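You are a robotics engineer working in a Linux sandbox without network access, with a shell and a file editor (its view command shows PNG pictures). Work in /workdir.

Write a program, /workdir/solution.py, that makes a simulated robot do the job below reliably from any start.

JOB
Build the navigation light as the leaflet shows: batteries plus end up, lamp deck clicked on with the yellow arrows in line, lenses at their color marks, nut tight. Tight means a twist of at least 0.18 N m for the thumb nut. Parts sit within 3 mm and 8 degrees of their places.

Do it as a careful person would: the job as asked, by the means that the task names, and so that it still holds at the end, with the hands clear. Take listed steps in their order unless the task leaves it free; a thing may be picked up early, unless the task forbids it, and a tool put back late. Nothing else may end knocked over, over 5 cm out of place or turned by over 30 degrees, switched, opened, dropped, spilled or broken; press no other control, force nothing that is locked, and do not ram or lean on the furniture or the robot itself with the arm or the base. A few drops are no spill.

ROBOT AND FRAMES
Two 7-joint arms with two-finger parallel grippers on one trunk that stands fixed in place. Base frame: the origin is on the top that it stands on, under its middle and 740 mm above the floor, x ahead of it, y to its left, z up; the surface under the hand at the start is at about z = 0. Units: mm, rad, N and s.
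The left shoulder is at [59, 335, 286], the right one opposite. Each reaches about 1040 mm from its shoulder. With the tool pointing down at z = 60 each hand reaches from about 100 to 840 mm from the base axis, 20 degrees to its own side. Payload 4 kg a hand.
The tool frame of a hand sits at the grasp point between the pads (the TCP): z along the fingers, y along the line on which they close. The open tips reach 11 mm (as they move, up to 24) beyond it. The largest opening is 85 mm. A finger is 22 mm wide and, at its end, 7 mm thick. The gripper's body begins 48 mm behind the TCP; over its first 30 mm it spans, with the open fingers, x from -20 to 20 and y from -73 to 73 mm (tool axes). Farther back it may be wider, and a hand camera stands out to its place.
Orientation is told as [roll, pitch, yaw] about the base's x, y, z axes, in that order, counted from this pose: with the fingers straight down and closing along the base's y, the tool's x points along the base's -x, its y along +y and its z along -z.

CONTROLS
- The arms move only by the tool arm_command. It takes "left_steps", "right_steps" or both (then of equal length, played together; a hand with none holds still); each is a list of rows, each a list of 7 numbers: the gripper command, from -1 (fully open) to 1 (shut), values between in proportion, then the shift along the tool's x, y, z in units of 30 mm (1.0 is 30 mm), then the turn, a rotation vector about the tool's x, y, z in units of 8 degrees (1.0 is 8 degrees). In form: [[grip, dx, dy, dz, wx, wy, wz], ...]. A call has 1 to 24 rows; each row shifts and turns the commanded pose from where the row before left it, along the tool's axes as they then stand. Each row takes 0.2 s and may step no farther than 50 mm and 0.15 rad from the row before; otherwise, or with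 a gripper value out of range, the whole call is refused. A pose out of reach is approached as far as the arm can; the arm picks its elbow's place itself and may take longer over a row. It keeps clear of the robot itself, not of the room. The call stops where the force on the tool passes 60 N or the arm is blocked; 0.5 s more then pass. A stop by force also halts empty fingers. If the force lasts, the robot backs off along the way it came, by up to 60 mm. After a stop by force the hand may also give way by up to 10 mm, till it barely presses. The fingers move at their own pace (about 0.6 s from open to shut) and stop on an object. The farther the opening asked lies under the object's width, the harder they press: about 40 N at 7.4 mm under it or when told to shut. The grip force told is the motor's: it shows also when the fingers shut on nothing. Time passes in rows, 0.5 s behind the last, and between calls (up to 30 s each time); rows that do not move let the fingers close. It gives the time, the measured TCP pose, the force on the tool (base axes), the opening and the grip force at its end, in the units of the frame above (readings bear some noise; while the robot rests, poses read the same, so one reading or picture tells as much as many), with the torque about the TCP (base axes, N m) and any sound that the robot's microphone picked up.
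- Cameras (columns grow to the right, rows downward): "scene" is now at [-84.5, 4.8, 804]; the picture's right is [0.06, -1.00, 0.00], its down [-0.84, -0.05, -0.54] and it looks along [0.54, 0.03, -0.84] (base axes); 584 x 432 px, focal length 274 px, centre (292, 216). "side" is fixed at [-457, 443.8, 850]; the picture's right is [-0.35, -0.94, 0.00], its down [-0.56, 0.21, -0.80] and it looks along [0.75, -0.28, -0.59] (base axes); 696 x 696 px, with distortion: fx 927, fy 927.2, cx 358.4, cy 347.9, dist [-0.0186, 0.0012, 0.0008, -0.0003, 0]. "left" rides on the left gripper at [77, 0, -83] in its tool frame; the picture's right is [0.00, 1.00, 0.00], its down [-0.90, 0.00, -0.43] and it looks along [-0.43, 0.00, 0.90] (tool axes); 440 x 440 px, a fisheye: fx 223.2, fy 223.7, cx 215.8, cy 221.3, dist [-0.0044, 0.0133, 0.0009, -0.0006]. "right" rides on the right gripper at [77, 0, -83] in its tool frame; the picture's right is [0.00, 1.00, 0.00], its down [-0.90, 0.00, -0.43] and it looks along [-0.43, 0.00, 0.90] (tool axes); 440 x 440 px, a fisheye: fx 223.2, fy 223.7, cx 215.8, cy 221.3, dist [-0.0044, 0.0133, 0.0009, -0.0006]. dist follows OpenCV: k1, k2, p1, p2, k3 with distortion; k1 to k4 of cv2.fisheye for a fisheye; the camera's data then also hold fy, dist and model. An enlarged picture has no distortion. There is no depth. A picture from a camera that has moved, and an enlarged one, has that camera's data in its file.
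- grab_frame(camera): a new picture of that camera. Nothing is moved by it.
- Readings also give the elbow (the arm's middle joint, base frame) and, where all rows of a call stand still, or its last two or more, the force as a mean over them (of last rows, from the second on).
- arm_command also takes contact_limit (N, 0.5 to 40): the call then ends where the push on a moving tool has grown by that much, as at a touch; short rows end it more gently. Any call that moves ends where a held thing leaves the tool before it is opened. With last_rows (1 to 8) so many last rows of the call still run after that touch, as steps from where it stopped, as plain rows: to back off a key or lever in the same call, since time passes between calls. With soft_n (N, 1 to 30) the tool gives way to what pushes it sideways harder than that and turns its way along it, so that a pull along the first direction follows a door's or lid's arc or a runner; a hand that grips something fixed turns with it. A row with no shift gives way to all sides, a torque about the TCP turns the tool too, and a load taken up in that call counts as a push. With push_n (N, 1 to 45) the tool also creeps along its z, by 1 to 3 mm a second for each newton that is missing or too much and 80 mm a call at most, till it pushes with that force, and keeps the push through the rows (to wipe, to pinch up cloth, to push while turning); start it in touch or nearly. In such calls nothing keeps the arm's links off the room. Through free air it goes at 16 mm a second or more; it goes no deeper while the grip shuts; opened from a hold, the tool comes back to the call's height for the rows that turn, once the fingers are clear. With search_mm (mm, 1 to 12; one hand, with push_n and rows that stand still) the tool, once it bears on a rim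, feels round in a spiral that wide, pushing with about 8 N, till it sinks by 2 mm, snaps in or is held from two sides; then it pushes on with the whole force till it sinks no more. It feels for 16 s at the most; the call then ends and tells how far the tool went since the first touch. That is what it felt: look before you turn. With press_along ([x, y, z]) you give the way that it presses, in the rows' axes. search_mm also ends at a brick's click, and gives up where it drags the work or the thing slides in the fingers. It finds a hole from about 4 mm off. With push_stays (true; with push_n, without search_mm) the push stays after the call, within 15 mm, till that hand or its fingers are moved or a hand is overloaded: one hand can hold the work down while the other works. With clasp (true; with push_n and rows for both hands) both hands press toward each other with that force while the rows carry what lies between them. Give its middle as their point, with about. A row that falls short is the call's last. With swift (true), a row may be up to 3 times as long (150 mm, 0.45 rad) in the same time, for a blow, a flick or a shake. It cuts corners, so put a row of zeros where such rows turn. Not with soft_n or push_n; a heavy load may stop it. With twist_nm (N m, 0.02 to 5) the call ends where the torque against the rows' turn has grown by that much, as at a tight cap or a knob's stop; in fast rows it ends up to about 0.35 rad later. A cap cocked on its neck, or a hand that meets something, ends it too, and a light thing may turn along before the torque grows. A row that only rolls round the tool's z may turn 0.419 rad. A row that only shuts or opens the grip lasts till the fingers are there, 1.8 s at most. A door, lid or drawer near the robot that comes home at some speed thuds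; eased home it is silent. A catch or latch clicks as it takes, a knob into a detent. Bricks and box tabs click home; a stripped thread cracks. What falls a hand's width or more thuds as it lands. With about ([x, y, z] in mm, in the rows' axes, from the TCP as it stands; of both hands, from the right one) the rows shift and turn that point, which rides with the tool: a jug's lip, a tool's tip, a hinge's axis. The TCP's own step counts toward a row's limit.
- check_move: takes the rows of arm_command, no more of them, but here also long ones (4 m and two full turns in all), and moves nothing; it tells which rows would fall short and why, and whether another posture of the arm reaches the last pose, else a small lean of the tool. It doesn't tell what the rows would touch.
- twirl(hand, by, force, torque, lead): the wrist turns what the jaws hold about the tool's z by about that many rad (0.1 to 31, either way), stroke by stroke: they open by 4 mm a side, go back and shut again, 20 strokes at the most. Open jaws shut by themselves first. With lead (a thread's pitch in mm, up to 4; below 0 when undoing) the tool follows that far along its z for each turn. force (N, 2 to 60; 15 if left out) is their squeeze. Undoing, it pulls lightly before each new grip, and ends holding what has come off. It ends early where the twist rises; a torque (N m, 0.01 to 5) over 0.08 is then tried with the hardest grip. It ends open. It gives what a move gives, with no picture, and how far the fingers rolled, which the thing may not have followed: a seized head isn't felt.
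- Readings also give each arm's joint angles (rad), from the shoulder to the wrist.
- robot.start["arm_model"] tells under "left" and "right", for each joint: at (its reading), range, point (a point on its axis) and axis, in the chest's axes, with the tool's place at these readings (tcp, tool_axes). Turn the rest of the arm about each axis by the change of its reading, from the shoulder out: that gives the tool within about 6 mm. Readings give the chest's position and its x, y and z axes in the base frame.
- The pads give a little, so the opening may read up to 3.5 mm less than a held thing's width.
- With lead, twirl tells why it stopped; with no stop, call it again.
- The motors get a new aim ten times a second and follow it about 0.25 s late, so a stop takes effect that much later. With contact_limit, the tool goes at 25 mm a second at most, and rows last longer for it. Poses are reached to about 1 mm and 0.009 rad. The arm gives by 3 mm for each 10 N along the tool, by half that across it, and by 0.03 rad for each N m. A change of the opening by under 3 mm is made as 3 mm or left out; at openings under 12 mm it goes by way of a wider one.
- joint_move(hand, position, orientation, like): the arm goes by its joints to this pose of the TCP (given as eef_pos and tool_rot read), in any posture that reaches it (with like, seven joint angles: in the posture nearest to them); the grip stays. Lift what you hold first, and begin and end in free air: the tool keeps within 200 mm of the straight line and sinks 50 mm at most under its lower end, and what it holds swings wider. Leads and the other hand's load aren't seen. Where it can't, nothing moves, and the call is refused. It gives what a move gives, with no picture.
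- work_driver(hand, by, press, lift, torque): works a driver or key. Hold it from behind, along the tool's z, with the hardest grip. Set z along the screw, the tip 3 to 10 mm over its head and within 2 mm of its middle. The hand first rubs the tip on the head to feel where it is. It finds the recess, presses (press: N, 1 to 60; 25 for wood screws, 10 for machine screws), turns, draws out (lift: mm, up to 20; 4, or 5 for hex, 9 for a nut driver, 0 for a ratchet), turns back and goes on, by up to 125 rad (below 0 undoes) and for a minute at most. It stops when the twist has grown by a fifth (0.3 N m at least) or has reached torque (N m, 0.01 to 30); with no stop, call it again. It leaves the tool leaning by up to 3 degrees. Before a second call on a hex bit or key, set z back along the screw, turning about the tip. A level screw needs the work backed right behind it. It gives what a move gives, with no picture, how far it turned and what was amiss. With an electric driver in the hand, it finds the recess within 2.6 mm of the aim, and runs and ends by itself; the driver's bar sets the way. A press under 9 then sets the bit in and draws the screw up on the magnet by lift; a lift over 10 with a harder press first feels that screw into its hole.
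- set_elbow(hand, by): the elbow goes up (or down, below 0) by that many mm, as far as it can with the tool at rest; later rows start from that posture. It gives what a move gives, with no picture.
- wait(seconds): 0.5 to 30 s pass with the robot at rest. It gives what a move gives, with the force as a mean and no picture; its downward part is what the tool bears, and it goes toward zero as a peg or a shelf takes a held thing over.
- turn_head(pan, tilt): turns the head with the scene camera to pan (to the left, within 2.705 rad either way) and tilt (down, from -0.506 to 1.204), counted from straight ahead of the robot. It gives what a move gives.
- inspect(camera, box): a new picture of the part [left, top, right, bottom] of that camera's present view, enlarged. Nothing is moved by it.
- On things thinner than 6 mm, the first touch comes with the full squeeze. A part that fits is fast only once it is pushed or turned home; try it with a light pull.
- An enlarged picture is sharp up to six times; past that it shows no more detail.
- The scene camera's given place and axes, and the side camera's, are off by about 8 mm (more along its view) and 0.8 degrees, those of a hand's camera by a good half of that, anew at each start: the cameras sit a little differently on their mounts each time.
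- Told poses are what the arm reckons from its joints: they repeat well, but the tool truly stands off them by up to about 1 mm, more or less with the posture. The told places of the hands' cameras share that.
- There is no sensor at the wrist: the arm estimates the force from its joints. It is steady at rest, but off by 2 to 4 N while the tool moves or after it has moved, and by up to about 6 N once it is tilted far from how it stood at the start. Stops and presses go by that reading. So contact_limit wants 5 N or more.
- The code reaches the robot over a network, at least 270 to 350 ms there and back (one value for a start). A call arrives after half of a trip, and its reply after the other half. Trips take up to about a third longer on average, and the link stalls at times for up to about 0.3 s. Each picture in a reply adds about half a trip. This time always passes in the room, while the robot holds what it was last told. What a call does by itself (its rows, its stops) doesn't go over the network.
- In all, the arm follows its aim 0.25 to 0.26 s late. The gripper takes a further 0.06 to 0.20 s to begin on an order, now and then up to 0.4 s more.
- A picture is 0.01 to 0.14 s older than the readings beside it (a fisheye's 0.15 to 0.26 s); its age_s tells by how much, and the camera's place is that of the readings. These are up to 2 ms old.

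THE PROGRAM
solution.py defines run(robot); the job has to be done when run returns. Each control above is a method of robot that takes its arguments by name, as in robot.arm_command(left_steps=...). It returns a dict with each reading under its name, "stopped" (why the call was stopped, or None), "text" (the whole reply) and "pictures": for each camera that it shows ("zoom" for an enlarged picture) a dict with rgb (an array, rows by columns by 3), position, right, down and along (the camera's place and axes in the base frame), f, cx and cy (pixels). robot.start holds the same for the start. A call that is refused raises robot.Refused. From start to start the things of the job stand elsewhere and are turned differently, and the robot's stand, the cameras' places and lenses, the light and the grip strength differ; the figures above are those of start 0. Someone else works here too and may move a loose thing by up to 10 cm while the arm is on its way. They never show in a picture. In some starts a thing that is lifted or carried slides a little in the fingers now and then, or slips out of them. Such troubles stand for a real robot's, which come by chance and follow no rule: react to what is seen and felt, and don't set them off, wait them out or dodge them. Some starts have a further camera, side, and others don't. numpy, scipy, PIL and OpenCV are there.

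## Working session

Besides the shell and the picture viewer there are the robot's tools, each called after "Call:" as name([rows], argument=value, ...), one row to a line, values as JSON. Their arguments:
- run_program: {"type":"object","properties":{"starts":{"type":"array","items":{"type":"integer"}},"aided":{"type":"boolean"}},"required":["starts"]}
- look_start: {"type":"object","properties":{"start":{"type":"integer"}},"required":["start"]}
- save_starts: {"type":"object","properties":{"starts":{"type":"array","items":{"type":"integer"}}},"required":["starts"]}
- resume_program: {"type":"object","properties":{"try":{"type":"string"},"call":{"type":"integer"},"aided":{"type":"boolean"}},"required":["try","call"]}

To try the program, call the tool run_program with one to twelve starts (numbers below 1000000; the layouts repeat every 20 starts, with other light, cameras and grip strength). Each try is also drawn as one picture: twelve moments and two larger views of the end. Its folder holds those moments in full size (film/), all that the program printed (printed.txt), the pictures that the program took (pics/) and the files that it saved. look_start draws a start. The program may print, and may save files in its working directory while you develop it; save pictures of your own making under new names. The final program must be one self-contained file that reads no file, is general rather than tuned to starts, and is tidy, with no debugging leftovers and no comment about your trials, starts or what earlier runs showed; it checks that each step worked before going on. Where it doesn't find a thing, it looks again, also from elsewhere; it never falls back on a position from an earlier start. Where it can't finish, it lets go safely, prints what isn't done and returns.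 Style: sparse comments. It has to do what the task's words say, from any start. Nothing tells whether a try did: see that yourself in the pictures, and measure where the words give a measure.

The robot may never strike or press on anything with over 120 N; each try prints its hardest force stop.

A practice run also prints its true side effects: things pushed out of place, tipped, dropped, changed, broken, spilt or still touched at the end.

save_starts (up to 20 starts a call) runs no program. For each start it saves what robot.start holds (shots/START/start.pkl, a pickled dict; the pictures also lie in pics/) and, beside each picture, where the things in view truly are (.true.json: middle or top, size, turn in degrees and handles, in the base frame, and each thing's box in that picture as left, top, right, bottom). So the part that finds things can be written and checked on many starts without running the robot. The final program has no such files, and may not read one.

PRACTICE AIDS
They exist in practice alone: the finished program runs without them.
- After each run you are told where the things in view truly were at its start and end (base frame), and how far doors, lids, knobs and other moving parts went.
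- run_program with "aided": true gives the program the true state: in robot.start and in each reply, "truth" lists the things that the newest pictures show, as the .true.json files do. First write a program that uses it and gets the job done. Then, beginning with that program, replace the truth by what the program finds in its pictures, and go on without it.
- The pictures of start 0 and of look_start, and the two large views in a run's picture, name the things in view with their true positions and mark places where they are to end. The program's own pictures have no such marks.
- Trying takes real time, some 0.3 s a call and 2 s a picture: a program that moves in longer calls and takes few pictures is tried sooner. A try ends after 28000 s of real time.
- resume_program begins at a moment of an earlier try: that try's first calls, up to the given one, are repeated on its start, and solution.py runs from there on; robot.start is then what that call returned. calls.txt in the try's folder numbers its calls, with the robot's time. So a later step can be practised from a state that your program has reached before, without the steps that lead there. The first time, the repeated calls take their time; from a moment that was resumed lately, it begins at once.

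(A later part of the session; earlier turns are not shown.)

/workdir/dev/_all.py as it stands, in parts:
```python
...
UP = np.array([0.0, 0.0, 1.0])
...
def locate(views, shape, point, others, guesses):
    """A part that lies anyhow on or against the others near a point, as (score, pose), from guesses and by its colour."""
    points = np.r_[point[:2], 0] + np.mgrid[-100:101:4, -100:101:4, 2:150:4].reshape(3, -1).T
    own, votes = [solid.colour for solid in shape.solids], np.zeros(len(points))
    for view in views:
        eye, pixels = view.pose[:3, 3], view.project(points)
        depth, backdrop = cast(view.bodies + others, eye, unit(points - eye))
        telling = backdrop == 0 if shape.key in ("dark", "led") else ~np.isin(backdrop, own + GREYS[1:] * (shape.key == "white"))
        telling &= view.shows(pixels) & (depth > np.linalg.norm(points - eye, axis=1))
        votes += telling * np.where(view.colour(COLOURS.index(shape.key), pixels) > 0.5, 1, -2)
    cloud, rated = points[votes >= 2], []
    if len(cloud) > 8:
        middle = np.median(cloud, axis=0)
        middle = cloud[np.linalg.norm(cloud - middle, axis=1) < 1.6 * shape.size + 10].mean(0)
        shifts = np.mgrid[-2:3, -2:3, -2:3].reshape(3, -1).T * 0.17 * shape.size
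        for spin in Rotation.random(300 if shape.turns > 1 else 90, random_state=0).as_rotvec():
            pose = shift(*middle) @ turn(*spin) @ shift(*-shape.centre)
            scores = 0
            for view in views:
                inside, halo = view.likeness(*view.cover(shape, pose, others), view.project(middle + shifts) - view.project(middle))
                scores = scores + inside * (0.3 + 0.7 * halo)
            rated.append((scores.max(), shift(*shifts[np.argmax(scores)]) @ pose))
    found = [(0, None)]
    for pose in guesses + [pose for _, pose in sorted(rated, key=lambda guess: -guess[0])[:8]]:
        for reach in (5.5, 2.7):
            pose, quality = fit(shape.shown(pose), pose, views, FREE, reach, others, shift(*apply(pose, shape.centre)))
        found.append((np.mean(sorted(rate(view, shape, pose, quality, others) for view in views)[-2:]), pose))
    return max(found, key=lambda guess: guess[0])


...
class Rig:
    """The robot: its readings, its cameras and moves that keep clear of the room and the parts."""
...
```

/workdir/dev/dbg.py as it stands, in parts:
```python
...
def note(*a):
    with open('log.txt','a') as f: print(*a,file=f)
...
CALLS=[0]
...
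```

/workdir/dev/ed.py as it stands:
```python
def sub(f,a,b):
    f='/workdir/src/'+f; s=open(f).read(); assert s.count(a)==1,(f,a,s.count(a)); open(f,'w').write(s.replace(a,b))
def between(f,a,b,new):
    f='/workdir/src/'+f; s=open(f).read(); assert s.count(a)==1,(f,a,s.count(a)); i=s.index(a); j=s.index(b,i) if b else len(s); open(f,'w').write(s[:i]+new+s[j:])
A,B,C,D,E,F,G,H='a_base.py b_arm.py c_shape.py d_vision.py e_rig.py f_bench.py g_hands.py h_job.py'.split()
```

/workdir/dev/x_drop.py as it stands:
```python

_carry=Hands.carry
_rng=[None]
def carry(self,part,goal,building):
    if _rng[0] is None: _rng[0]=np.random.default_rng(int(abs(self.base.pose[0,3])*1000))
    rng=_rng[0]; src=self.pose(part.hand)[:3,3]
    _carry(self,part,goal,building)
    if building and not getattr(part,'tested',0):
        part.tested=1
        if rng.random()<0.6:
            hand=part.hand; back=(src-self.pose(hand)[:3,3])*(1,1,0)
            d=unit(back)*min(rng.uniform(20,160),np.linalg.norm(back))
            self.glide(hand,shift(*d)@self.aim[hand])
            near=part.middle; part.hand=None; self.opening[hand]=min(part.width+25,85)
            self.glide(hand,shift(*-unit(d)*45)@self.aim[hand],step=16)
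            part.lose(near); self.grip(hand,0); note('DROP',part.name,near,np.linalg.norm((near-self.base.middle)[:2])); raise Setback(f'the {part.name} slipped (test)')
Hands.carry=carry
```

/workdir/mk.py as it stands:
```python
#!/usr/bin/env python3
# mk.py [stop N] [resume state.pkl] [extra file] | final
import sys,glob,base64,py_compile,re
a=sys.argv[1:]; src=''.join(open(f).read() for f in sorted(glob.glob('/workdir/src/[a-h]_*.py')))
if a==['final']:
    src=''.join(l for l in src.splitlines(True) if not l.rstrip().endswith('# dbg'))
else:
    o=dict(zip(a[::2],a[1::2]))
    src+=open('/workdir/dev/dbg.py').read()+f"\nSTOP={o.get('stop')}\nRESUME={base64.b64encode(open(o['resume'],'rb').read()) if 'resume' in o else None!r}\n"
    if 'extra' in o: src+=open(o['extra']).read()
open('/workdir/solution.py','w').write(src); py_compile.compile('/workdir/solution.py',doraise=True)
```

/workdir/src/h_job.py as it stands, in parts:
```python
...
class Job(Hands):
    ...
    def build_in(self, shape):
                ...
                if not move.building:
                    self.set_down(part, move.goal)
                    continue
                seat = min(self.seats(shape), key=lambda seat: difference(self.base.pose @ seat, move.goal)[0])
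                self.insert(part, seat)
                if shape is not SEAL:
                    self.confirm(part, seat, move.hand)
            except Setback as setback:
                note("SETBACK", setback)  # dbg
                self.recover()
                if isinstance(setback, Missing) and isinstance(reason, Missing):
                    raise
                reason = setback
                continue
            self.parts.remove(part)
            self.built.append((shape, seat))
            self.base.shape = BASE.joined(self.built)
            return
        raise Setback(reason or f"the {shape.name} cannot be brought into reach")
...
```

Call:
run_program(starts=[140,141,142,143,144,145,146,147,148,149,150,151])

```text
start 140: the program ran to its end; ended at 1343 s after 621 calls; force stops 0; side effects: none; picture: runs/046_start140/film.png
truly, at the start (base frame, mm): light base middle [557.0, 161.0, 22.0], turned 114.0 degrees; battery middle [396.0, 3.0, 25.0], turned -11.0 degrees; battery middle [756.0, -30.0, 25.0], turned 156.0 degrees; battery middle [524.0, 7.0, 25.0], turned 29.0 degrees; battery middle [686.0, 19.0, 25.0], turned 74.0 degrees; seal ring middle [701.0, 159.0, 4.0], turned -117.0 degrees; lamp ring middle [362.0, 139.0, 10.0], turned 105.0 degrees; lens segment middle [755.0, -111.0, 18.0], turned -101.0 degrees; lens segment middle [554.0, -134.0, 18.0], turned -154.0 degrees; lens segment middle [627.0, -164.0, 18.0], turned -112.0 degrees; lid middle [466.0, -116.0, 8.0], turned 13.0 degrees; lamp deck middle [223.0, 103.0, 32.0], turned 115.0 degrees; thumb nut middle [235.0, -69.0, 8.0], turned 94.0 degrees; navigation light leaflet middle [479.0, -318.0, 133.0], turned 178.0 degrees; cell block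 middle [618.0, -70.0, 9.0], turned -180.0 degrees
truly, at the end (base frame, mm): light base middle [565.0, 163.0, 22.0], turned 104.0 degrees; battery middle [577.0, 156.0, 43.0], turned -84.0 degrees; battery middle [553.0, 170.0, 43.0], turned 86.0 degrees; battery middle [557.0, 151.0, 43.0], turned 8.0 degrees; battery middle [572.0, 174.0, 43.0], turned 9.0 degrees; seal ring middle [564.0, 163.0, 28.0], turned -104.0 degrees; lamp ring middle [565.0, 163.0, 90.0], turned 59.0 degrees; lens segment middle [558.0, 143.0, 92.0], turned -111.0 degrees; lens segment middle [549.0, 178.0, 92.0], turned 136.0 degrees; lens segment middle [584.0, 168.0, 92.0], turned 15.0 degrees; lid middle [565.0, 162.0, 116.0], turned 6.0 degrees; lamp deck middle [565.0, 163.0, 84.0], turned 104.0 degrees; thumb nut middle [565.0, 163.0, 131.0], turned 35.0 degrees

start 141: the program ran to its end; ended at 1293 s after 590 calls; force stops 0; side effects: none; picture: runs/046_start141/film.png
truly, at the start (base frame, mm): light base middle [123.0, 55.0, 22.0], turned 2.0 degrees; battery middle [280.0, 10.0, 25.0], turned -66.0 degrees; battery middle [171.0, 257.0, 25.0], turned 42.0 degrees; battery middle [430.0, 40.0, 25.0], turned 90.0 degrees; battery middle [231.0, 430.0, 25.0], turned -85.0 degrees; seal ring middle [306.0, -70.0, 4.0], turned -85.0 degrees; lamp ring middle [433.0, 81.0, 10.0], turned 122.0 degrees; lens segment middle [317.0, 80.0, 18.0], turned -129.0 degrees; lens segment middle [245.0, 178.0, 18.0], turned 68.0 degrees; lens segment middle [334.0, 388.0, 18.0], turned -56.0 degrees; lid middle [71.0, -221.0, 8.0], turned 92.0 degrees; lamp deck middle [168.0, -109.0, 32.0], turned 136.0 degrees; thumb nut middle [317.0, -144.0,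 8.0], turned 42.0 degrees; navigation light leaflet middle [580.0, 107.0, 133.0], turned -92.0 degrees; cell block middle [320.0, 218.0, 9.0], turned -90.0 degrees
truly, at the end (base frame, mm): light base middle [162.0, 130.0, 22.0], turned -3.0 degrees; battery middle [152.0, 120.0, 43.0], turned -45.0 degrees; battery middle [173.0, 139.0, 43.0], turned 64.0 degrees; battery middle [171.0, 119.0, 43.0], turned 2.0 degrees; battery middle [153.0, 140.0, 43.0], turned 107.0 degrees; seal ring middle [163.0, 129.0, 28.0], turned -80.0 degrees; lamp ring middle [162.0, 129.0, 90.0], turned 169.0 degrees; lens segment middle [145.0, 142.0, 92.0], turned 143.0 degrees; lens segment middle [181.0, 140.0, 92.0], turned 31.0 degrees; lens segment middle [161.0, 110.0, 92.0], turned -94.0 degrees; lid middle [162.0, 129.0, 116.0], turned 136.0 degrees; lamp deck middle [162.0, 130.0, 84.0], turned -2.0 degrees; thumb nut middle [162.0, 130.0, 131.0], turned -82.0 degrees

start 142: the program ran to its end; ended at 874 s after 417 calls; force stops 0; side effects: none; picture: runs/046_start142/film.png
truly, at the start (base frame, mm): light base middle [284.0, 115.0, 22.0], turned -40.0 degrees; battery middle [271.0, 216.0, 25.0], turned -79.0 degrees; battery middle [543.0, 392.0, 25.0], turned -130.0 degrees; battery middle [360.0, -2.0, 25.0], turned -171.0 degrees; battery middle [255.0, -87.0, 25.0], turned 13.0 degrees; seal ring middle [444.0, -13.0, 4.0], turned 73.0 degrees; lamp ring middle [296.0, -11.0, 10.0], turned -86.0 degrees; lens segment middle [496.0, 74.0, 18.0], turned 127.0 degrees; lens segment middle [530.0, 224.0, 18.0], turned 38.0 degrees; lens segment middle [490.0, 291.0, 18.0], turned -69.0 degrees; lid middle [285.0, -175.0,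 8.0], turned 19.0 degrees; lamp deck middle [167.0, -182.0, 32.0], turned -36.0 degrees; thumb nut middle [426.0, -258.0, 8.0], turned -48.0 degrees; navigation light leaflet middle [651.0, -92.0, 133.0], turned -92.0 degrees; cell block middle [420.0, 168.0, 9.0], turned -90.0 degrees
truly, at the end (base frame, mm): light base middle [292.0, 119.0, 22.0], turned -53.0 degrees; battery middle [294.0, 133.0, 43.0], turned -117.0 degrees; battery middle [278.0, 120.0, 43.0], turned 126.0 degrees; battery middle [290.0, 106.0, 43.0], turned -168.0 degrees; battery middle [306.0, 117.0, 43.0], turned -53.0 degrees; seal ring middle [291.0, 119.0, 28.0], turned 88.0 degrees; lamp ring middle [291.0, 119.0, 90.0], turned -86.0 degrees; lens segment middle [290.0, 139.0, 92.0], turned 94.0 degrees; lens segment middle [312.0, 111.0, 92.0], turned -18.0 degrees; lens segment middle [275.0, 107.0, 92.0], turned -144.0 degrees; lid middle [292.0, 118.0, 115.0], turned 17.0 degrees; lamp deck middle [292.0, 119.0, 84.0], turned -51.0 degrees; thumb nut middle [292.0, 119.0, 131.0], turned 168.0 degrees

start 143: the program ran to its end; ended at 1039 s after 483 calls; force stops 0; side effects: none; picture: runs/046_start143/film.png
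truly, at the start (base frame, mm): light base middle [147.0, 126.0, 22.0], turned 9.0 degrees; battery middle [235.0, 95.0, 25.0], turned -178.0 degrees; battery middle [257.0, 195.0, 25.0], turned 89.0 degrees; battery middle [226.0, 261.0, 25.0], turned 170.0 degrees; battery middle [233.0, 145.0, 25.0], turned -115.0 degrees; seal ring middle [198.0, 399.0, 4.0], turned -7.0 degrees; lamp ring middle [59.0, -144.0, 10.0], turned -42.0 degrees; lens segment middle [356.0, 47.0, 18.0], turned -166.0 degrees; lens segment middle [307.0, 2.0, 18.0], turned -159.0 degrees; lens segment middle [480.0, 304.0, 18.0], turned -46.0 degrees; lid middle [267.0, -257.0, 8.0], turned 149.0 degrees; lamp deck middle [169.0, -98.0, 32.0], turned 5.0 degrees; thumb nut middle [353.0, -110.0, 8.0], turned 14.0 degrees; navigation light leaflet middle [567.0, 7.0, 133.0], turned -89.0 degrees; cell block middle [320.0, 218.0, 9.0], turned -90.0 degrees
truly, at the end (base frame, mm): light base middle [398.0, -299.0, 22.0], turned -8.0 degrees; battery middle [407.0, -310.0, 43.0], turned 149.0 degrees; battery middle [386.0, -307.0, 43.0], turned -34.0 degrees; battery middle [408.0, -290.0, 43.0], turned 102.0 degrees; battery middle [389.0, -288.0, 43.0], turned 132.0 degrees; seal ring middle [397.0, -299.0, 28.0], turned -137.0 degrees; lamp ring middle [397.0, -298.0, 90.0], turned -78.0 degrees; lens segment middle [381.0, -285.0, 92.0], turned 139.0 degrees; lens segment middle [416.0, -289.0, 92.0], turned 27.0 degrees; lens segment middle [395.0, -318.0, 92.0], turned -98.0 degrees; lid middle [398.0, -299.0, 116.0], turned -172.0 degrees; lamp deck middle [398.0, -299.0, 84.0], turned -6.0 degrees; thumb nut middle [398.0, -299.0, 131.0], turned -98.0 degrees

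start 144: the program ran to its end; ended at 859 s after 415 calls; force stops 0; side effects: none; picture: runs/046_start144/film.png
truly, at the start (base frame, mm): light base middle [340.0, 55.0, 22.0], turned 86.0 degrees; battery middle [307.0, 413.0, 25.0], turned 79.0 degrees; battery middle [299.0, -45.0, 25.0], turned -102.0 degrees; battery middle [212.0, 102.0, 25.0], turned 0.0 degrees; battery middle [280.0, 344.0, 25.0], turned 154.0 degrees; seal ring middle [279.0, 248.0, 4.0], turned -101.0 degrees; lamp ring middle [249.0, 24.0, 10.0], turned 172.0 degrees; lens segment middle [418.0, 350.0, 18.0], turned -30.0 degrees; lens segment middle [205.0, 321.0, 18.0], turned 39.0 degrees; lens segment middle [137.0, 177.0, 18.0], turned 118.0 degrees; lid middle [320.0, -268.0, 8.0], turned 70.0 degrees; lamp deck middle [199.0, -93.0, 32.0], turned -140.0 degrees; thumb nut middle [390.0, -151.0, 8.0], turned 98.0 degrees; cell block middle [370.0, 218.0, 9.0], turned -90.0 degrees; navigation light leaflet middle [599.0, 165.0, 133.0], turned -90.0 degrees
truly, at the end (base frame, mm): light base middle [345.0, 56.0, 22.0], turned 65.0 degrees; battery middle [359.0, 61.0, 43.0], turned 59.0 degrees; battery middle [341.0, 70.0, 43.0], turned -72.0 degrees; battery middle [350.0, 43.0, 43.0], turned -30.0 degrees; battery middle [332.0, 52.0, 43.0], turned 94.0 degrees; seal ring middle [345.0, 56.0, 28.0], turned -127.0 degrees; lamp ring middle [346.0, 56.0, 90.0], turned 127.0 degrees; lens segment middle [327.0, 46.0, 92.0], turned -150.0 degrees; lens segment middle [343.0, 78.0, 92.0], turned 97.0 degrees; lens segment middle [363.0, 48.0, 92.0], turned -26.0 degrees; lid middle [346.0, 56.0, 116.0], turned 101.0 degrees; lamp deck middle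 [345.0, 56.0, 84.0], turned 65.0 degrees; thumb nut middle [345.0, 56.0, 131.0], turned 16.0 degrees

start 145: the program ran to its end; ended at 1001 s after 452 calls; force stops 0; side effects: none; picture: runs/046_start145/film.png
truly, at the start (base frame, mm): light base middle [211.0, -100.0, 22.0], turned 93.0 degrees; battery middle [205.0, 169.0, 25.0], turned 127.0 degrees; battery middle [276.0, 223.0, 25.0], turned -7.0 degrees; battery middle [118.0, 120.0, 25.0], turned -132.0 degrees; battery middle [330.0, -3.0, 25.0], turned -17.0 degrees; seal ring middle [54.0, -154.0, 4.0], turned 176.0 degrees; lamp ring middle [312.0, -381.0, 10.0], turned 69.0 degrees; lens segment middle [110.0, 50.0, 18.0], turned -61.0 degrees; lens segment middle [307.0, -159.0, 18.0], turned 64.0 degrees; lens segment middle [193.0, 2.0, 18.0], turned 85.0 degrees; lid middle [203.0, -370.0, 8.0], turned 157.0 degrees; lamp deck middle [182.0, -206.0, 32.0], turned 164.0 degrees; thumb nut middle [225.0, -491.0, 8.0], turned -144.0 degrees; navigation light leaflet middle [470.0, -178.0, 133.0], turned -88.0 degrees; cell block middle [270.0, 68.0, 9.0], turned -90.0 degrees
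truly, at the end (base frame, mm): light base middle [211.0, -103.0, 22.0], turned 77.0 degrees; battery middle [223.0, -96.0, 43.0], turned -41.0 degrees; battery middle [199.0, -110.0, 43.0], turned -155.0 degrees; battery middle [218.0, -114.0, 43.0], turned -150.0 degrees; battery middle [203.0, -91.0, 43.0], turned -55.0 degrees; seal ring middle [211.0, -102.0, 28.0], turned 164.0 degrees; lamp ring middle [211.0, -103.0, 90.0], turned 57.0 degrees; lens segment middle [196.0, -117.0, 92.0], turned -137.0 degrees; lens segment middle [204.0, -82.0, 92.0], turned 110.0 degrees; lens segment middle [230.0, -107.0, 92.0], turned -13.0 degrees; lid middle [211.0, -102.0, 116.0], turned 41.0 degrees; lamp deck middle [211.0, -103.0, 84.0], turned 77.0 degrees; thumb nut middle [211.0, -103.0, 131.0], turned 87.0 degrees

start 146: the program ran to its end; ended at 983 s after 416 calls; force stops 0; side effects: none; picture: runs/046_start146/film.png
truly, at the start (base frame, mm): light base middle [337.0, -116.0, 22.0], turned 80.0 degrees; battery middle [492.0, -126.0, 25.0], turned -110.0 degrees; battery middle [492.0, 174.0, 25.0], turned -9.0 degrees; battery middle [315.0, 155.0, 25.0], turned -99.0 degrees; battery middle [318.0, -237.0, 25.0], turned -126.0 degrees; seal ring middle [243.0, 77.0, 4.0], turned 8.0 degrees; lamp ring middle [141.0, -248.0, 10.0], turned -175.0 degrees; lens segment middle [227.0, 243.0, 18.0], turned 62.0 degrees; lens segment middle [465.0, 39.0, 18.0], turned -80.0 degrees; lens segment middle [95.0, 249.0, 18.0], turned -54.0 degrees; lid middle [416.0, -348.0, 8.0], turned -177.0 degrees; lamp deck middle [144.0, -160.0, 32.0], turned 158.0 degrees; thumb nut middle [232.0, -382.0, 8.0], turned 70.0 degrees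; navigation light leaflet middle [625.0, -91.0, 133.0], turned -89.0 degrees; cell block middle [370.0, 118.0, 9.0], turned -90.0 degrees
truly, at the end (base frame, mm): light base middle [342.0, -118.0, 22.0], turned 51.0 degrees; battery middle [344.0, -131.0, 43.0], turned -75.0 degrees; battery middle [329.0, -119.0, 43.0], turned -44.0 degrees; battery middle [357.0, -116.0, 43.0], turned 87.0 degrees; battery middle [341.0, -103.0, 43.0], turned -110.0 degrees; seal ring middle [343.0, -118.0, 28.0], turned -28.0 degrees; lamp ring middle [343.0, -118.0, 90.0], turned -174.0 degrees; lens segment middle [323.0, -124.0, 92.0], turned -164.0 degrees; lens segment middle [345.0, -96.0, 92.0], turned 84.0 degrees; lens segment middle [358.0, -130.0, 92.0], turned -41.0 degrees; lid middle [343.0, -117.0, 116.0], turned -118.0 degrees; lamp deck middle [342.0, -118.0, 84.0], turned 51.0 degrees; thumb nut middle [342.0, -118.0, 131.0], turned -46.0 degrees

start 147: the program ran to its end; ended at 855 s after 400 calls; force stops 0; side effects: none; picture: runs/046_start147/film.png
truly, at the start (base frame, mm): light base middle [317.0, 42.0, 22.0], turned 87.0 degrees; battery middle [363.0, 434.0, 25.0], turned -17.0 degrees; battery middle [434.0, 20.0, 25.0], turned 26.0 degrees; battery middle [483.0, 344.0, 25.0], turned 12.0 degrees; battery middle [194.0, 89.0, 25.0], turned 107.0 degrees; seal ring middle [222.0, 216.0, 4.0], turned -58.0 degrees; lamp ring middle [276.0, -334.0, 10.0], turned 146.0 degrees; lens segment middle [221.0, 30.0, 18.0], turned 52.0 degrees; lens segment middle [455.0, 134.0, 18.0], turned 59.0 degrees; lens segment middle [93.0, 110.0, 18.0], turned 160.0 degrees; lid middle [298.0, -88.0, 8.0], turned 33.0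 degrees; lamp deck middle [147.0, -67.0, 32.0], turned -45.0 degrees; thumb nut middle [374.0, -196.0, 8.0], turned -86.0 degrees; navigation light leaflet middle [601.0, 26.0, 133.0], turned -90.0 degrees; cell block middle [370.0, 218.0, 9.0], turned -90.0 degrees
truly, at the end (base frame, mm): light base middle [317.0, 44.0, 22.0], turned 89.0 degrees; battery middle [327.0, 34.0, 43.0], turned -23.0 degrees; battery middle [307.0, 35.0, 43.0], turned 9.0 degrees; battery middle [307.0, 54.0, 43.0], turned -174.0 degrees; battery middle [327.0, 53.0, 43.0], turned 91.0 degrees; seal ring middle [317.0, 45.0, 28.0], turned -54.0 degrees; lamp ring middle [317.0, 44.0, 90.0], turned -136.0 degrees; lens segment middle [305.0, 27.0, 92.0], turned -126.0 degrees; lens segment middle [306.0, 62.0, 92.0], turned 123.0 degrees; lens segment middle [337.0, 43.0, 92.0], turned -3.0 degrees; lid middle [317.0, 44.0, 116.0], turned 69.0 degrees; lamp deck middle [317.0, 44.0, 84.0], turned 89.0 degrees; thumb nut middle [317.0, 44.0, 131.0], turned -111.0 degrees

start 148: the program ran to its end; ended at 1079 s after 514 calls; force stops 0; side effects: none; picture: runs/046_start148/film.png
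truly, at the start (base frame, mm): light base middle [340.0, -183.0, 22.0], turned 167.0 degrees; battery middle [458.0, -71.0, 25.0], turned -93.0 degrees; battery middle [311.0, 160.0, 25.0], turned 106.0 degrees; battery middle [374.0, -80.0, 25.0], turned 18.0 degrees; battery middle [249.0, -11.0, 25.0], turned -105.0 degrees; seal ring middle [186.0, 234.0, 4.0], turned -7.0 degrees; lamp ring middle [430.0, -237.0, 10.0], turned -179.0 degrees; lens segment middle [212.0, -67.0, 18.0], turned 85.0 degrees; lens segment middle [147.0, -8.0, 18.0], turned -107.0 degrees; lens segment middle [292.0, 69.0, 18.0], turned 14.0 degrees; lid middle [433.0, -309.0, 8.0], turned -89.0 degrees; lamp deck middle [184.0, -186.0, 32.0], turned 164.0 degrees; thumb nut middle [307.0, -368.0, 8.0], turned 140.0 degrees; cell block middle [370.0, 68.0, 9.0], turned -90.0 degrees; navigation light leaflet middle [624.0, -24.0, 133.0], turned -91.0 degrees
truly, at the end (base frame, mm): light base middle [337.0, -182.0, 22.0], turned 142.0 degrees; battery middle [351.0, -181.0, 43.0], turned 175.0 degrees; battery middle [339.0, -196.0, 43.0], turned 0.0 degrees; battery middle [336.0, -168.0, 43.0], turned 34.0 degrees; battery middle [323.0, -184.0, 43.0], turned -159.0 degrees; seal ring middle [338.0, -181.0, 28.0], turned -54.0 degrees; lamp ring middle [337.0, -181.0, 90.0], turned 173.0 degrees; lens segment middle [343.0, -202.0, 92.0], turned -73.0 degrees; lens segment middle [316.0, -179.0, 92.0], turned 173.0 degrees; lens segment middle [350.0, -166.0, 92.0], turned 52.0 degrees; lid middle [338.0, -181.0, 116.0], turned -99.0 degrees; lamp deck middle [337.0, -182.0, 84.0], turned 141.0 degrees; thumb nut middle [337.0, -182.0, 131.0], turned 57.0 degrees

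start 149: the program ran to its end; ended at 999 s after 450 calls; force stops 0; side effects: none; picture: runs/046_start149/film.png
truly, at the start (base frame, mm): light base middle [379.0, 75.0, 22.0], turned 91.0 degrees; battery middle [335.0, 155.0, 25.0], turned -97.0 degrees; battery middle [463.0, 159.0, 25.0], turned 157.0 degrees; battery middle [194.0, 458.0, 25.0], turned 136.0 degrees; battery middle [490.0, -49.0, 25.0], turned -95.0 degrees; seal ring middle [336.0, -76.0, 4.0], turned 98.0 degrees; lamp ring middle [435.0, -35.0, 10.0], turned -23.0 degrees; lens segment middle [289.0, 386.0, 18.0], turned 51.0 degrees; lens segment middle [283.0, 251.0, 18.0], turned -123.0 degrees; lens segment middle [446.0, 488.0, 18.0], turned -1.0 degrees; lid middle [437.0, -119.0, 8.0], turned -76.0 degrees; lamp deck middle [220.0, 28.0, 32.0], turned -134.0 degrees; thumb nut middle [515.0, -162.0, 8.0], turned -99.0 degrees; cell block middle [420.0, 268.0, 9.0], turned -90.0 degrees; navigation light leaflet middle [627.0, 166.0, 133.0], turned -87.0 degrees
truly, at the end (base frame, mm): light base middle [381.0, 78.0, 22.0], turned 74.0 degrees; battery middle [374.0, 89.0, 43.0], turned -58.0 degrees; battery middle [387.0, 65.0, 43.0], turned 135.0 degrees; battery middle [369.0, 71.0, 43.0], turned -156.0 degrees; battery middle [393.0, 85.0, 43.0], turned -46.0 degrees; seal ring middle [380.0, 78.0, 28.0], turned 99.0 degrees; lamp ring middle [381.0, 77.0, 90.0], turned -39.0 degrees; lens segment middle [365.0, 64.0, 92.0], turned -140.0 degrees; lens segment middle [374.0, 98.0, 92.0], turned 108.0 degrees; lens segment middle [400.0, 72.0, 92.0], turned -17.0 degrees; lid middle [381.0, 77.0, 116.0], turned -93.0 degrees; lamp deck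 middle [381.0, 78.0, 84.0], turned 75.0 degrees; thumb nut middle [381.0, 78.0, 131.0], turned -175.0 degrees

start 150: the program ran to its end; ended at 950 s after 406 calls; force stops 0; side effects: none; picture: runs/046_start150/film.png
truly, at the start (base frame, mm): light base middle [264.0, -150.0, 22.0], turned -68.0 degrees; battery middle [407.0, 444.0, 25.0], turned 7.0 degrees; battery middle [299.0, 286.0, 25.0], turned -149.0 degrees; battery middle [385.0, -10.0, 25.0], turned -89.0 degrees; battery middle [435.0, 97.0, 25.0], turned -23.0 degrees; seal ring middle [224.0, 286.0, 4.0], turned 152.0 degrees; lamp ring middle [323.0, 196.0, 10.0], turned -115.0 degrees; lens segment middle [370.0, 135.0, 18.0], turned 51.0 degrees; lens segment middle [479.0, 191.0, 18.0], turned -164.0 degrees; lens segment middle [334.0, 446.0, 18.0], turned 131.0 degrees; lid middle [488.0, 17.0, 8.0], turned -29.0 degrees; lamp deck middle [251.0, 29.0, 32.0], turned -96.0 degrees; thumb nut middle [393.0, 27.0, 8.0], turned 98.0 degrees; cell block middle [420.0, 268.0, 9.0], turned -90.0 degrees; navigation light leaflet middle [661.0, 63.0, 133.0], turned -88.0 degrees
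truly, at the end (base frame, mm): light base middle [269.0, -154.0, 22.0], turned -43.0 degrees; battery middle [269.0, -167.0, 43.0], turned -61.0 degrees; battery middle [269.0, -140.0, 43.0], turned 82.0 degrees; battery middle [283.0, -153.0, 43.0], turned -46.0 degrees; battery middle [255.0, -154.0, 43.0], turned -43.0 degrees; seal ring middle [269.0, -153.0, 28.0], turned -142.0 degrees; lamp ring middle [269.0, -153.0, 90.0], turned -69.0 degrees; lens segment middle [264.0, -133.0, 92.0], turned 101.0 degrees; lens segment middle [290.0, -158.0, 92.0], turned -10.0 degrees; lens segment middle [255.0, -168.0, 92.0], turned -136.0 degrees; lid middle [269.0, -154.0, 116.0], turned -64.0 degrees; lamp deck middle [269.0, -154.0, 84.0], turned -43.0 degrees; thumb nut middle [269.0, -154.0, 131.0], turned -14.0 degrees

start 151: the program ran to its end; ended at 969 s after 459 calls; force stops 0; side effects: none; picture: runs/046_start151/film.png
truly, at the start (base frame, mm): light base middle [332.0, -7.0, 22.0], turned -63.0 degrees; battery middle [234.0, 137.0, 25.0], turned -172.0 degrees; battery middle [229.0, 12.0, 25.0], turned 112.0 degrees; battery middle [188.0, 181.0, 25.0], turned -49.0 degrees; battery middle [336.0, -109.0, 25.0], turned 163.0 degrees; seal ring middle [486.0, 329.0, 4.0], turned 65.0 degrees; lamp ring middle [401.0, -103.0, 10.0], turned -21.0 degrees; lens segment middle [407.0, 249.0, 18.0], turned 45.0 degrees; lens segment middle [144.0, -24.0, 18.0], turned -109.0 degrees; lens segment middle [160.0, 306.0, 18.0], turned 108.0 degrees; lid middle [260.0, -135.0, 8.0], turned 47.0 degrees; lamp deck middle [123.0, -134.0, 32.0], turned -37.0 degrees; thumb nut middle [253.0, -293.0, 8.0], turned 160.0 degrees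; navigation light leaflet middle [553.0, 18.0, 133.0], turned -87.0 degrees; cell block middle [320.0, 168.0, 9.0], turned -90.0 degrees
truly, at the end (base frame, mm): light base middle [331.0, -3.0, 22.0], turned -68.0 degrees; battery middle [344.0, -8.0, 43.0], turned 85.0 degrees; battery middle [336.0, 10.0, 43.0], turned 97.0 degrees; battery middle [319.0, 2.0, 43.0], turned -91.0 degrees; battery middle [325.0, -16.0, 43.0], turned 148.0 degrees; seal ring middle [331.0, -2.0, 28.0], turned 12.0 degrees; lamp ring middle [331.0, -3.0, 90.0], turned -20.0 degrees; lens segment middle [335.0, 18.0, 92.0], turned 77.0 degrees; lens segment middle [348.0, -16.0, 92.0], turned -35.0 degrees; lens segment middle [313.0, -10.0, 92.0], turned -161.0 degrees; lid middle [331.0, -3.0, 116.0], turned 25.0 degrees; lamp deck middle [331.0, -3.0, 84.0], turned -68.0 degrees; thumb nut middle [331.0, -3.0, 131.0], turned 131.0 degrees
```

```bash
cd /workdir; cp solution.py dev/solution_046.py; for d in runs/046_*; do echo "$d: [$(cat $d/printed.txt)] $(ls $d | tr '\n' ' ')"; done; tail -25 runs/046_start146/calls.txt | cut -c1-260
```

```text
runs/046_start140: [] calls.txt film film.png pics printed.txt solution.py 
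runs/046_start141: [] calls.txt film film.png pics printed.txt solution.py 
runs/046_start142: [] calls.txt film film.png pics printed.txt solution.py 
runs/046_start143: [] calls.txt film film.png pics printed.txt solution.py 
runs/046_start144: [] calls.txt film film.png pics printed.txt solution.py 
runs/046_start145: [] calls.txt film film.png pics printed.txt solution.py 
runs/046_start146: [] calls.txt film film.png pics printed.txt solution.py 
runs/046_start147: [] calls.txt film film.png pics printed.txt solution.py 
runs/046_start148: [] calls.txt film film.png pics printed.txt solution.py 
runs/046_start149: [] calls.txt film film.png pics printed.txt solution.py 
runs/046_start150: [] calls.txt film film.png pics printed.txt solution.py 
runs/046_start151: [] calls.txt film film.png pics printed.txt solution.py 
392 941.9 s arm_command
393 942.3 s inspect
394 944.6 s arm_command
395 946.2 s arm_command
396 947.9 s arm_command
397 949.5 s arm_command
398 951.1 s arm_command
399 952.5 s arm_command
400 952.9 s inspect
401 955.0 s arm_command
402 956.4 s arm_command
403 958.2 s arm_command
404 960.9 s arm_command
405 962.3 s arm_command
406 963.9 s arm_command
407 964.3 s inspect
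408 966.5 s arm_command
409 968.0 s arm_command
410 969.7 s arm_command
411 971.1 s arm_command
412 972.4 s arm_command
413 974.3 s arm_command
414 974.7 s inspect
415 976.2 s inspect
416 982.4 s joint_move
```

View /workdir/runs/046_start143/film.png

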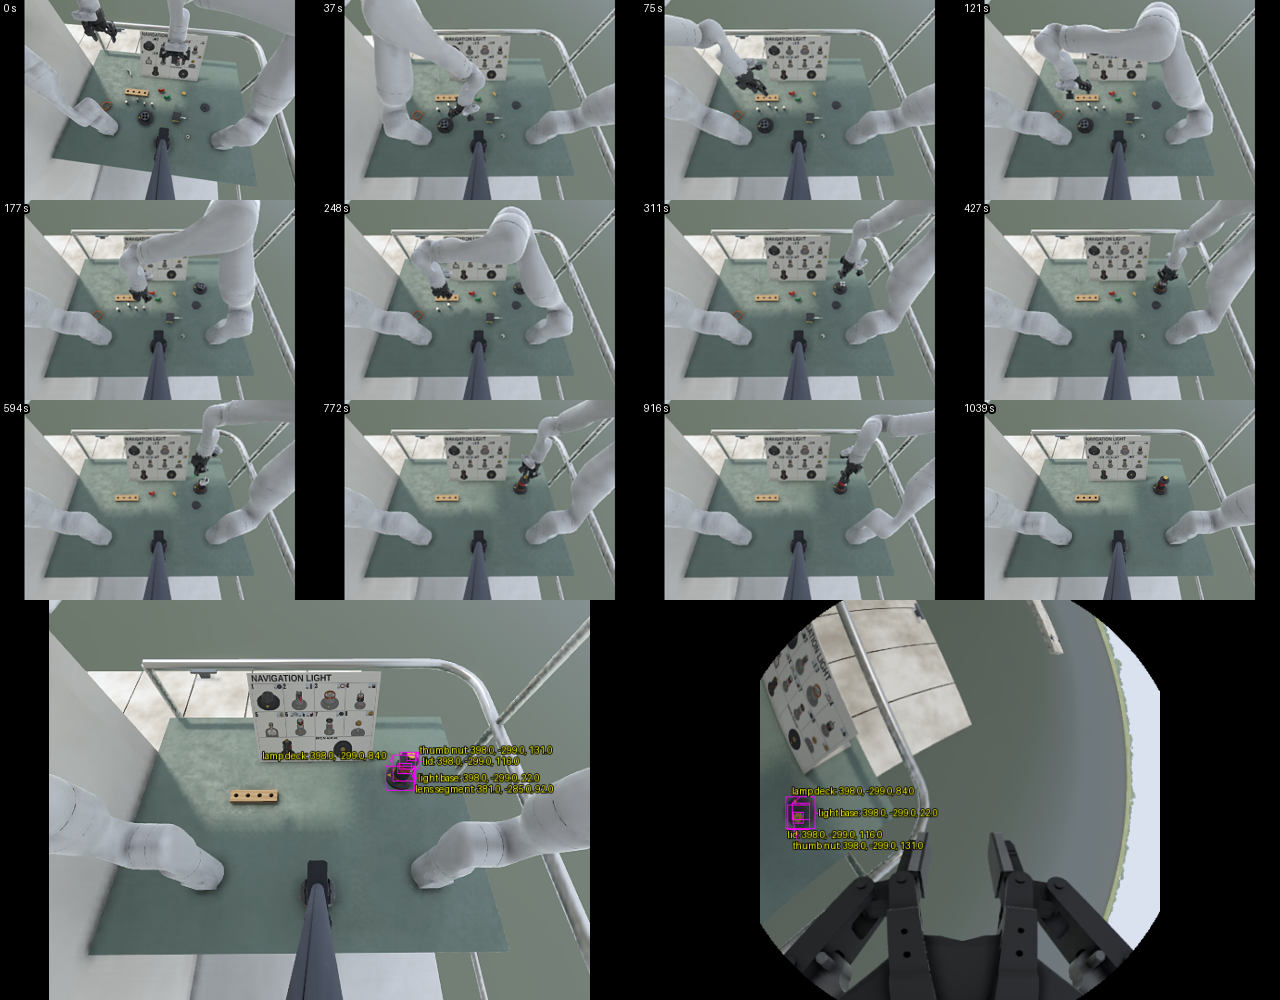

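```bash
cd /workdir/dev; python - <<'X'
from ed import *
sub(D,'''        middle = np.median(cloud, axis=0)
''','''        middle = cloud[np.argmin(np.linalg.norm(cloud - np.median(cloud, axis=0), axis=1))]
''')
sub(H,'''                note("SETBACK", setback)  # dbg
''','''                note("SETBACK", setback)  # dbg
                print(f"Setback: {setback}.")
''')
X
cat >> x_drop.py <<'X'
_call=Rig.call
class Enough(Exception): pass
def call(self,control,**a):
    if CALLS[0]-getattr(self,'mark',(0,0))[0]>450 and len(getattr(self,'built',[]))==getattr(self,'mark',(0,0))[1]: raise Enough()
    if len(getattr(self,'built',[]))!=getattr(self,'mark',(0,0))[1]: self.mark=(CALLS[0],len(self.built))
    return _call(self,control,**a)
Rig.call=call
_run=run
def run(robot):
    try: _run(robot)
    except Enough: note('GAVE UP (call cap)'); print('call cap')
X
cd ..; sed -i 's/rng.random()<0.6/rng.random()<0.4/' dev/x_drop.py; ./mk.py extra dev/x_drop.py; rm -rf runs/03[0-9]_*/v*.pkl; df -h /workdir | tail -1
```

```text
/dev/vda        252G  7.5G   74G  10% /
```

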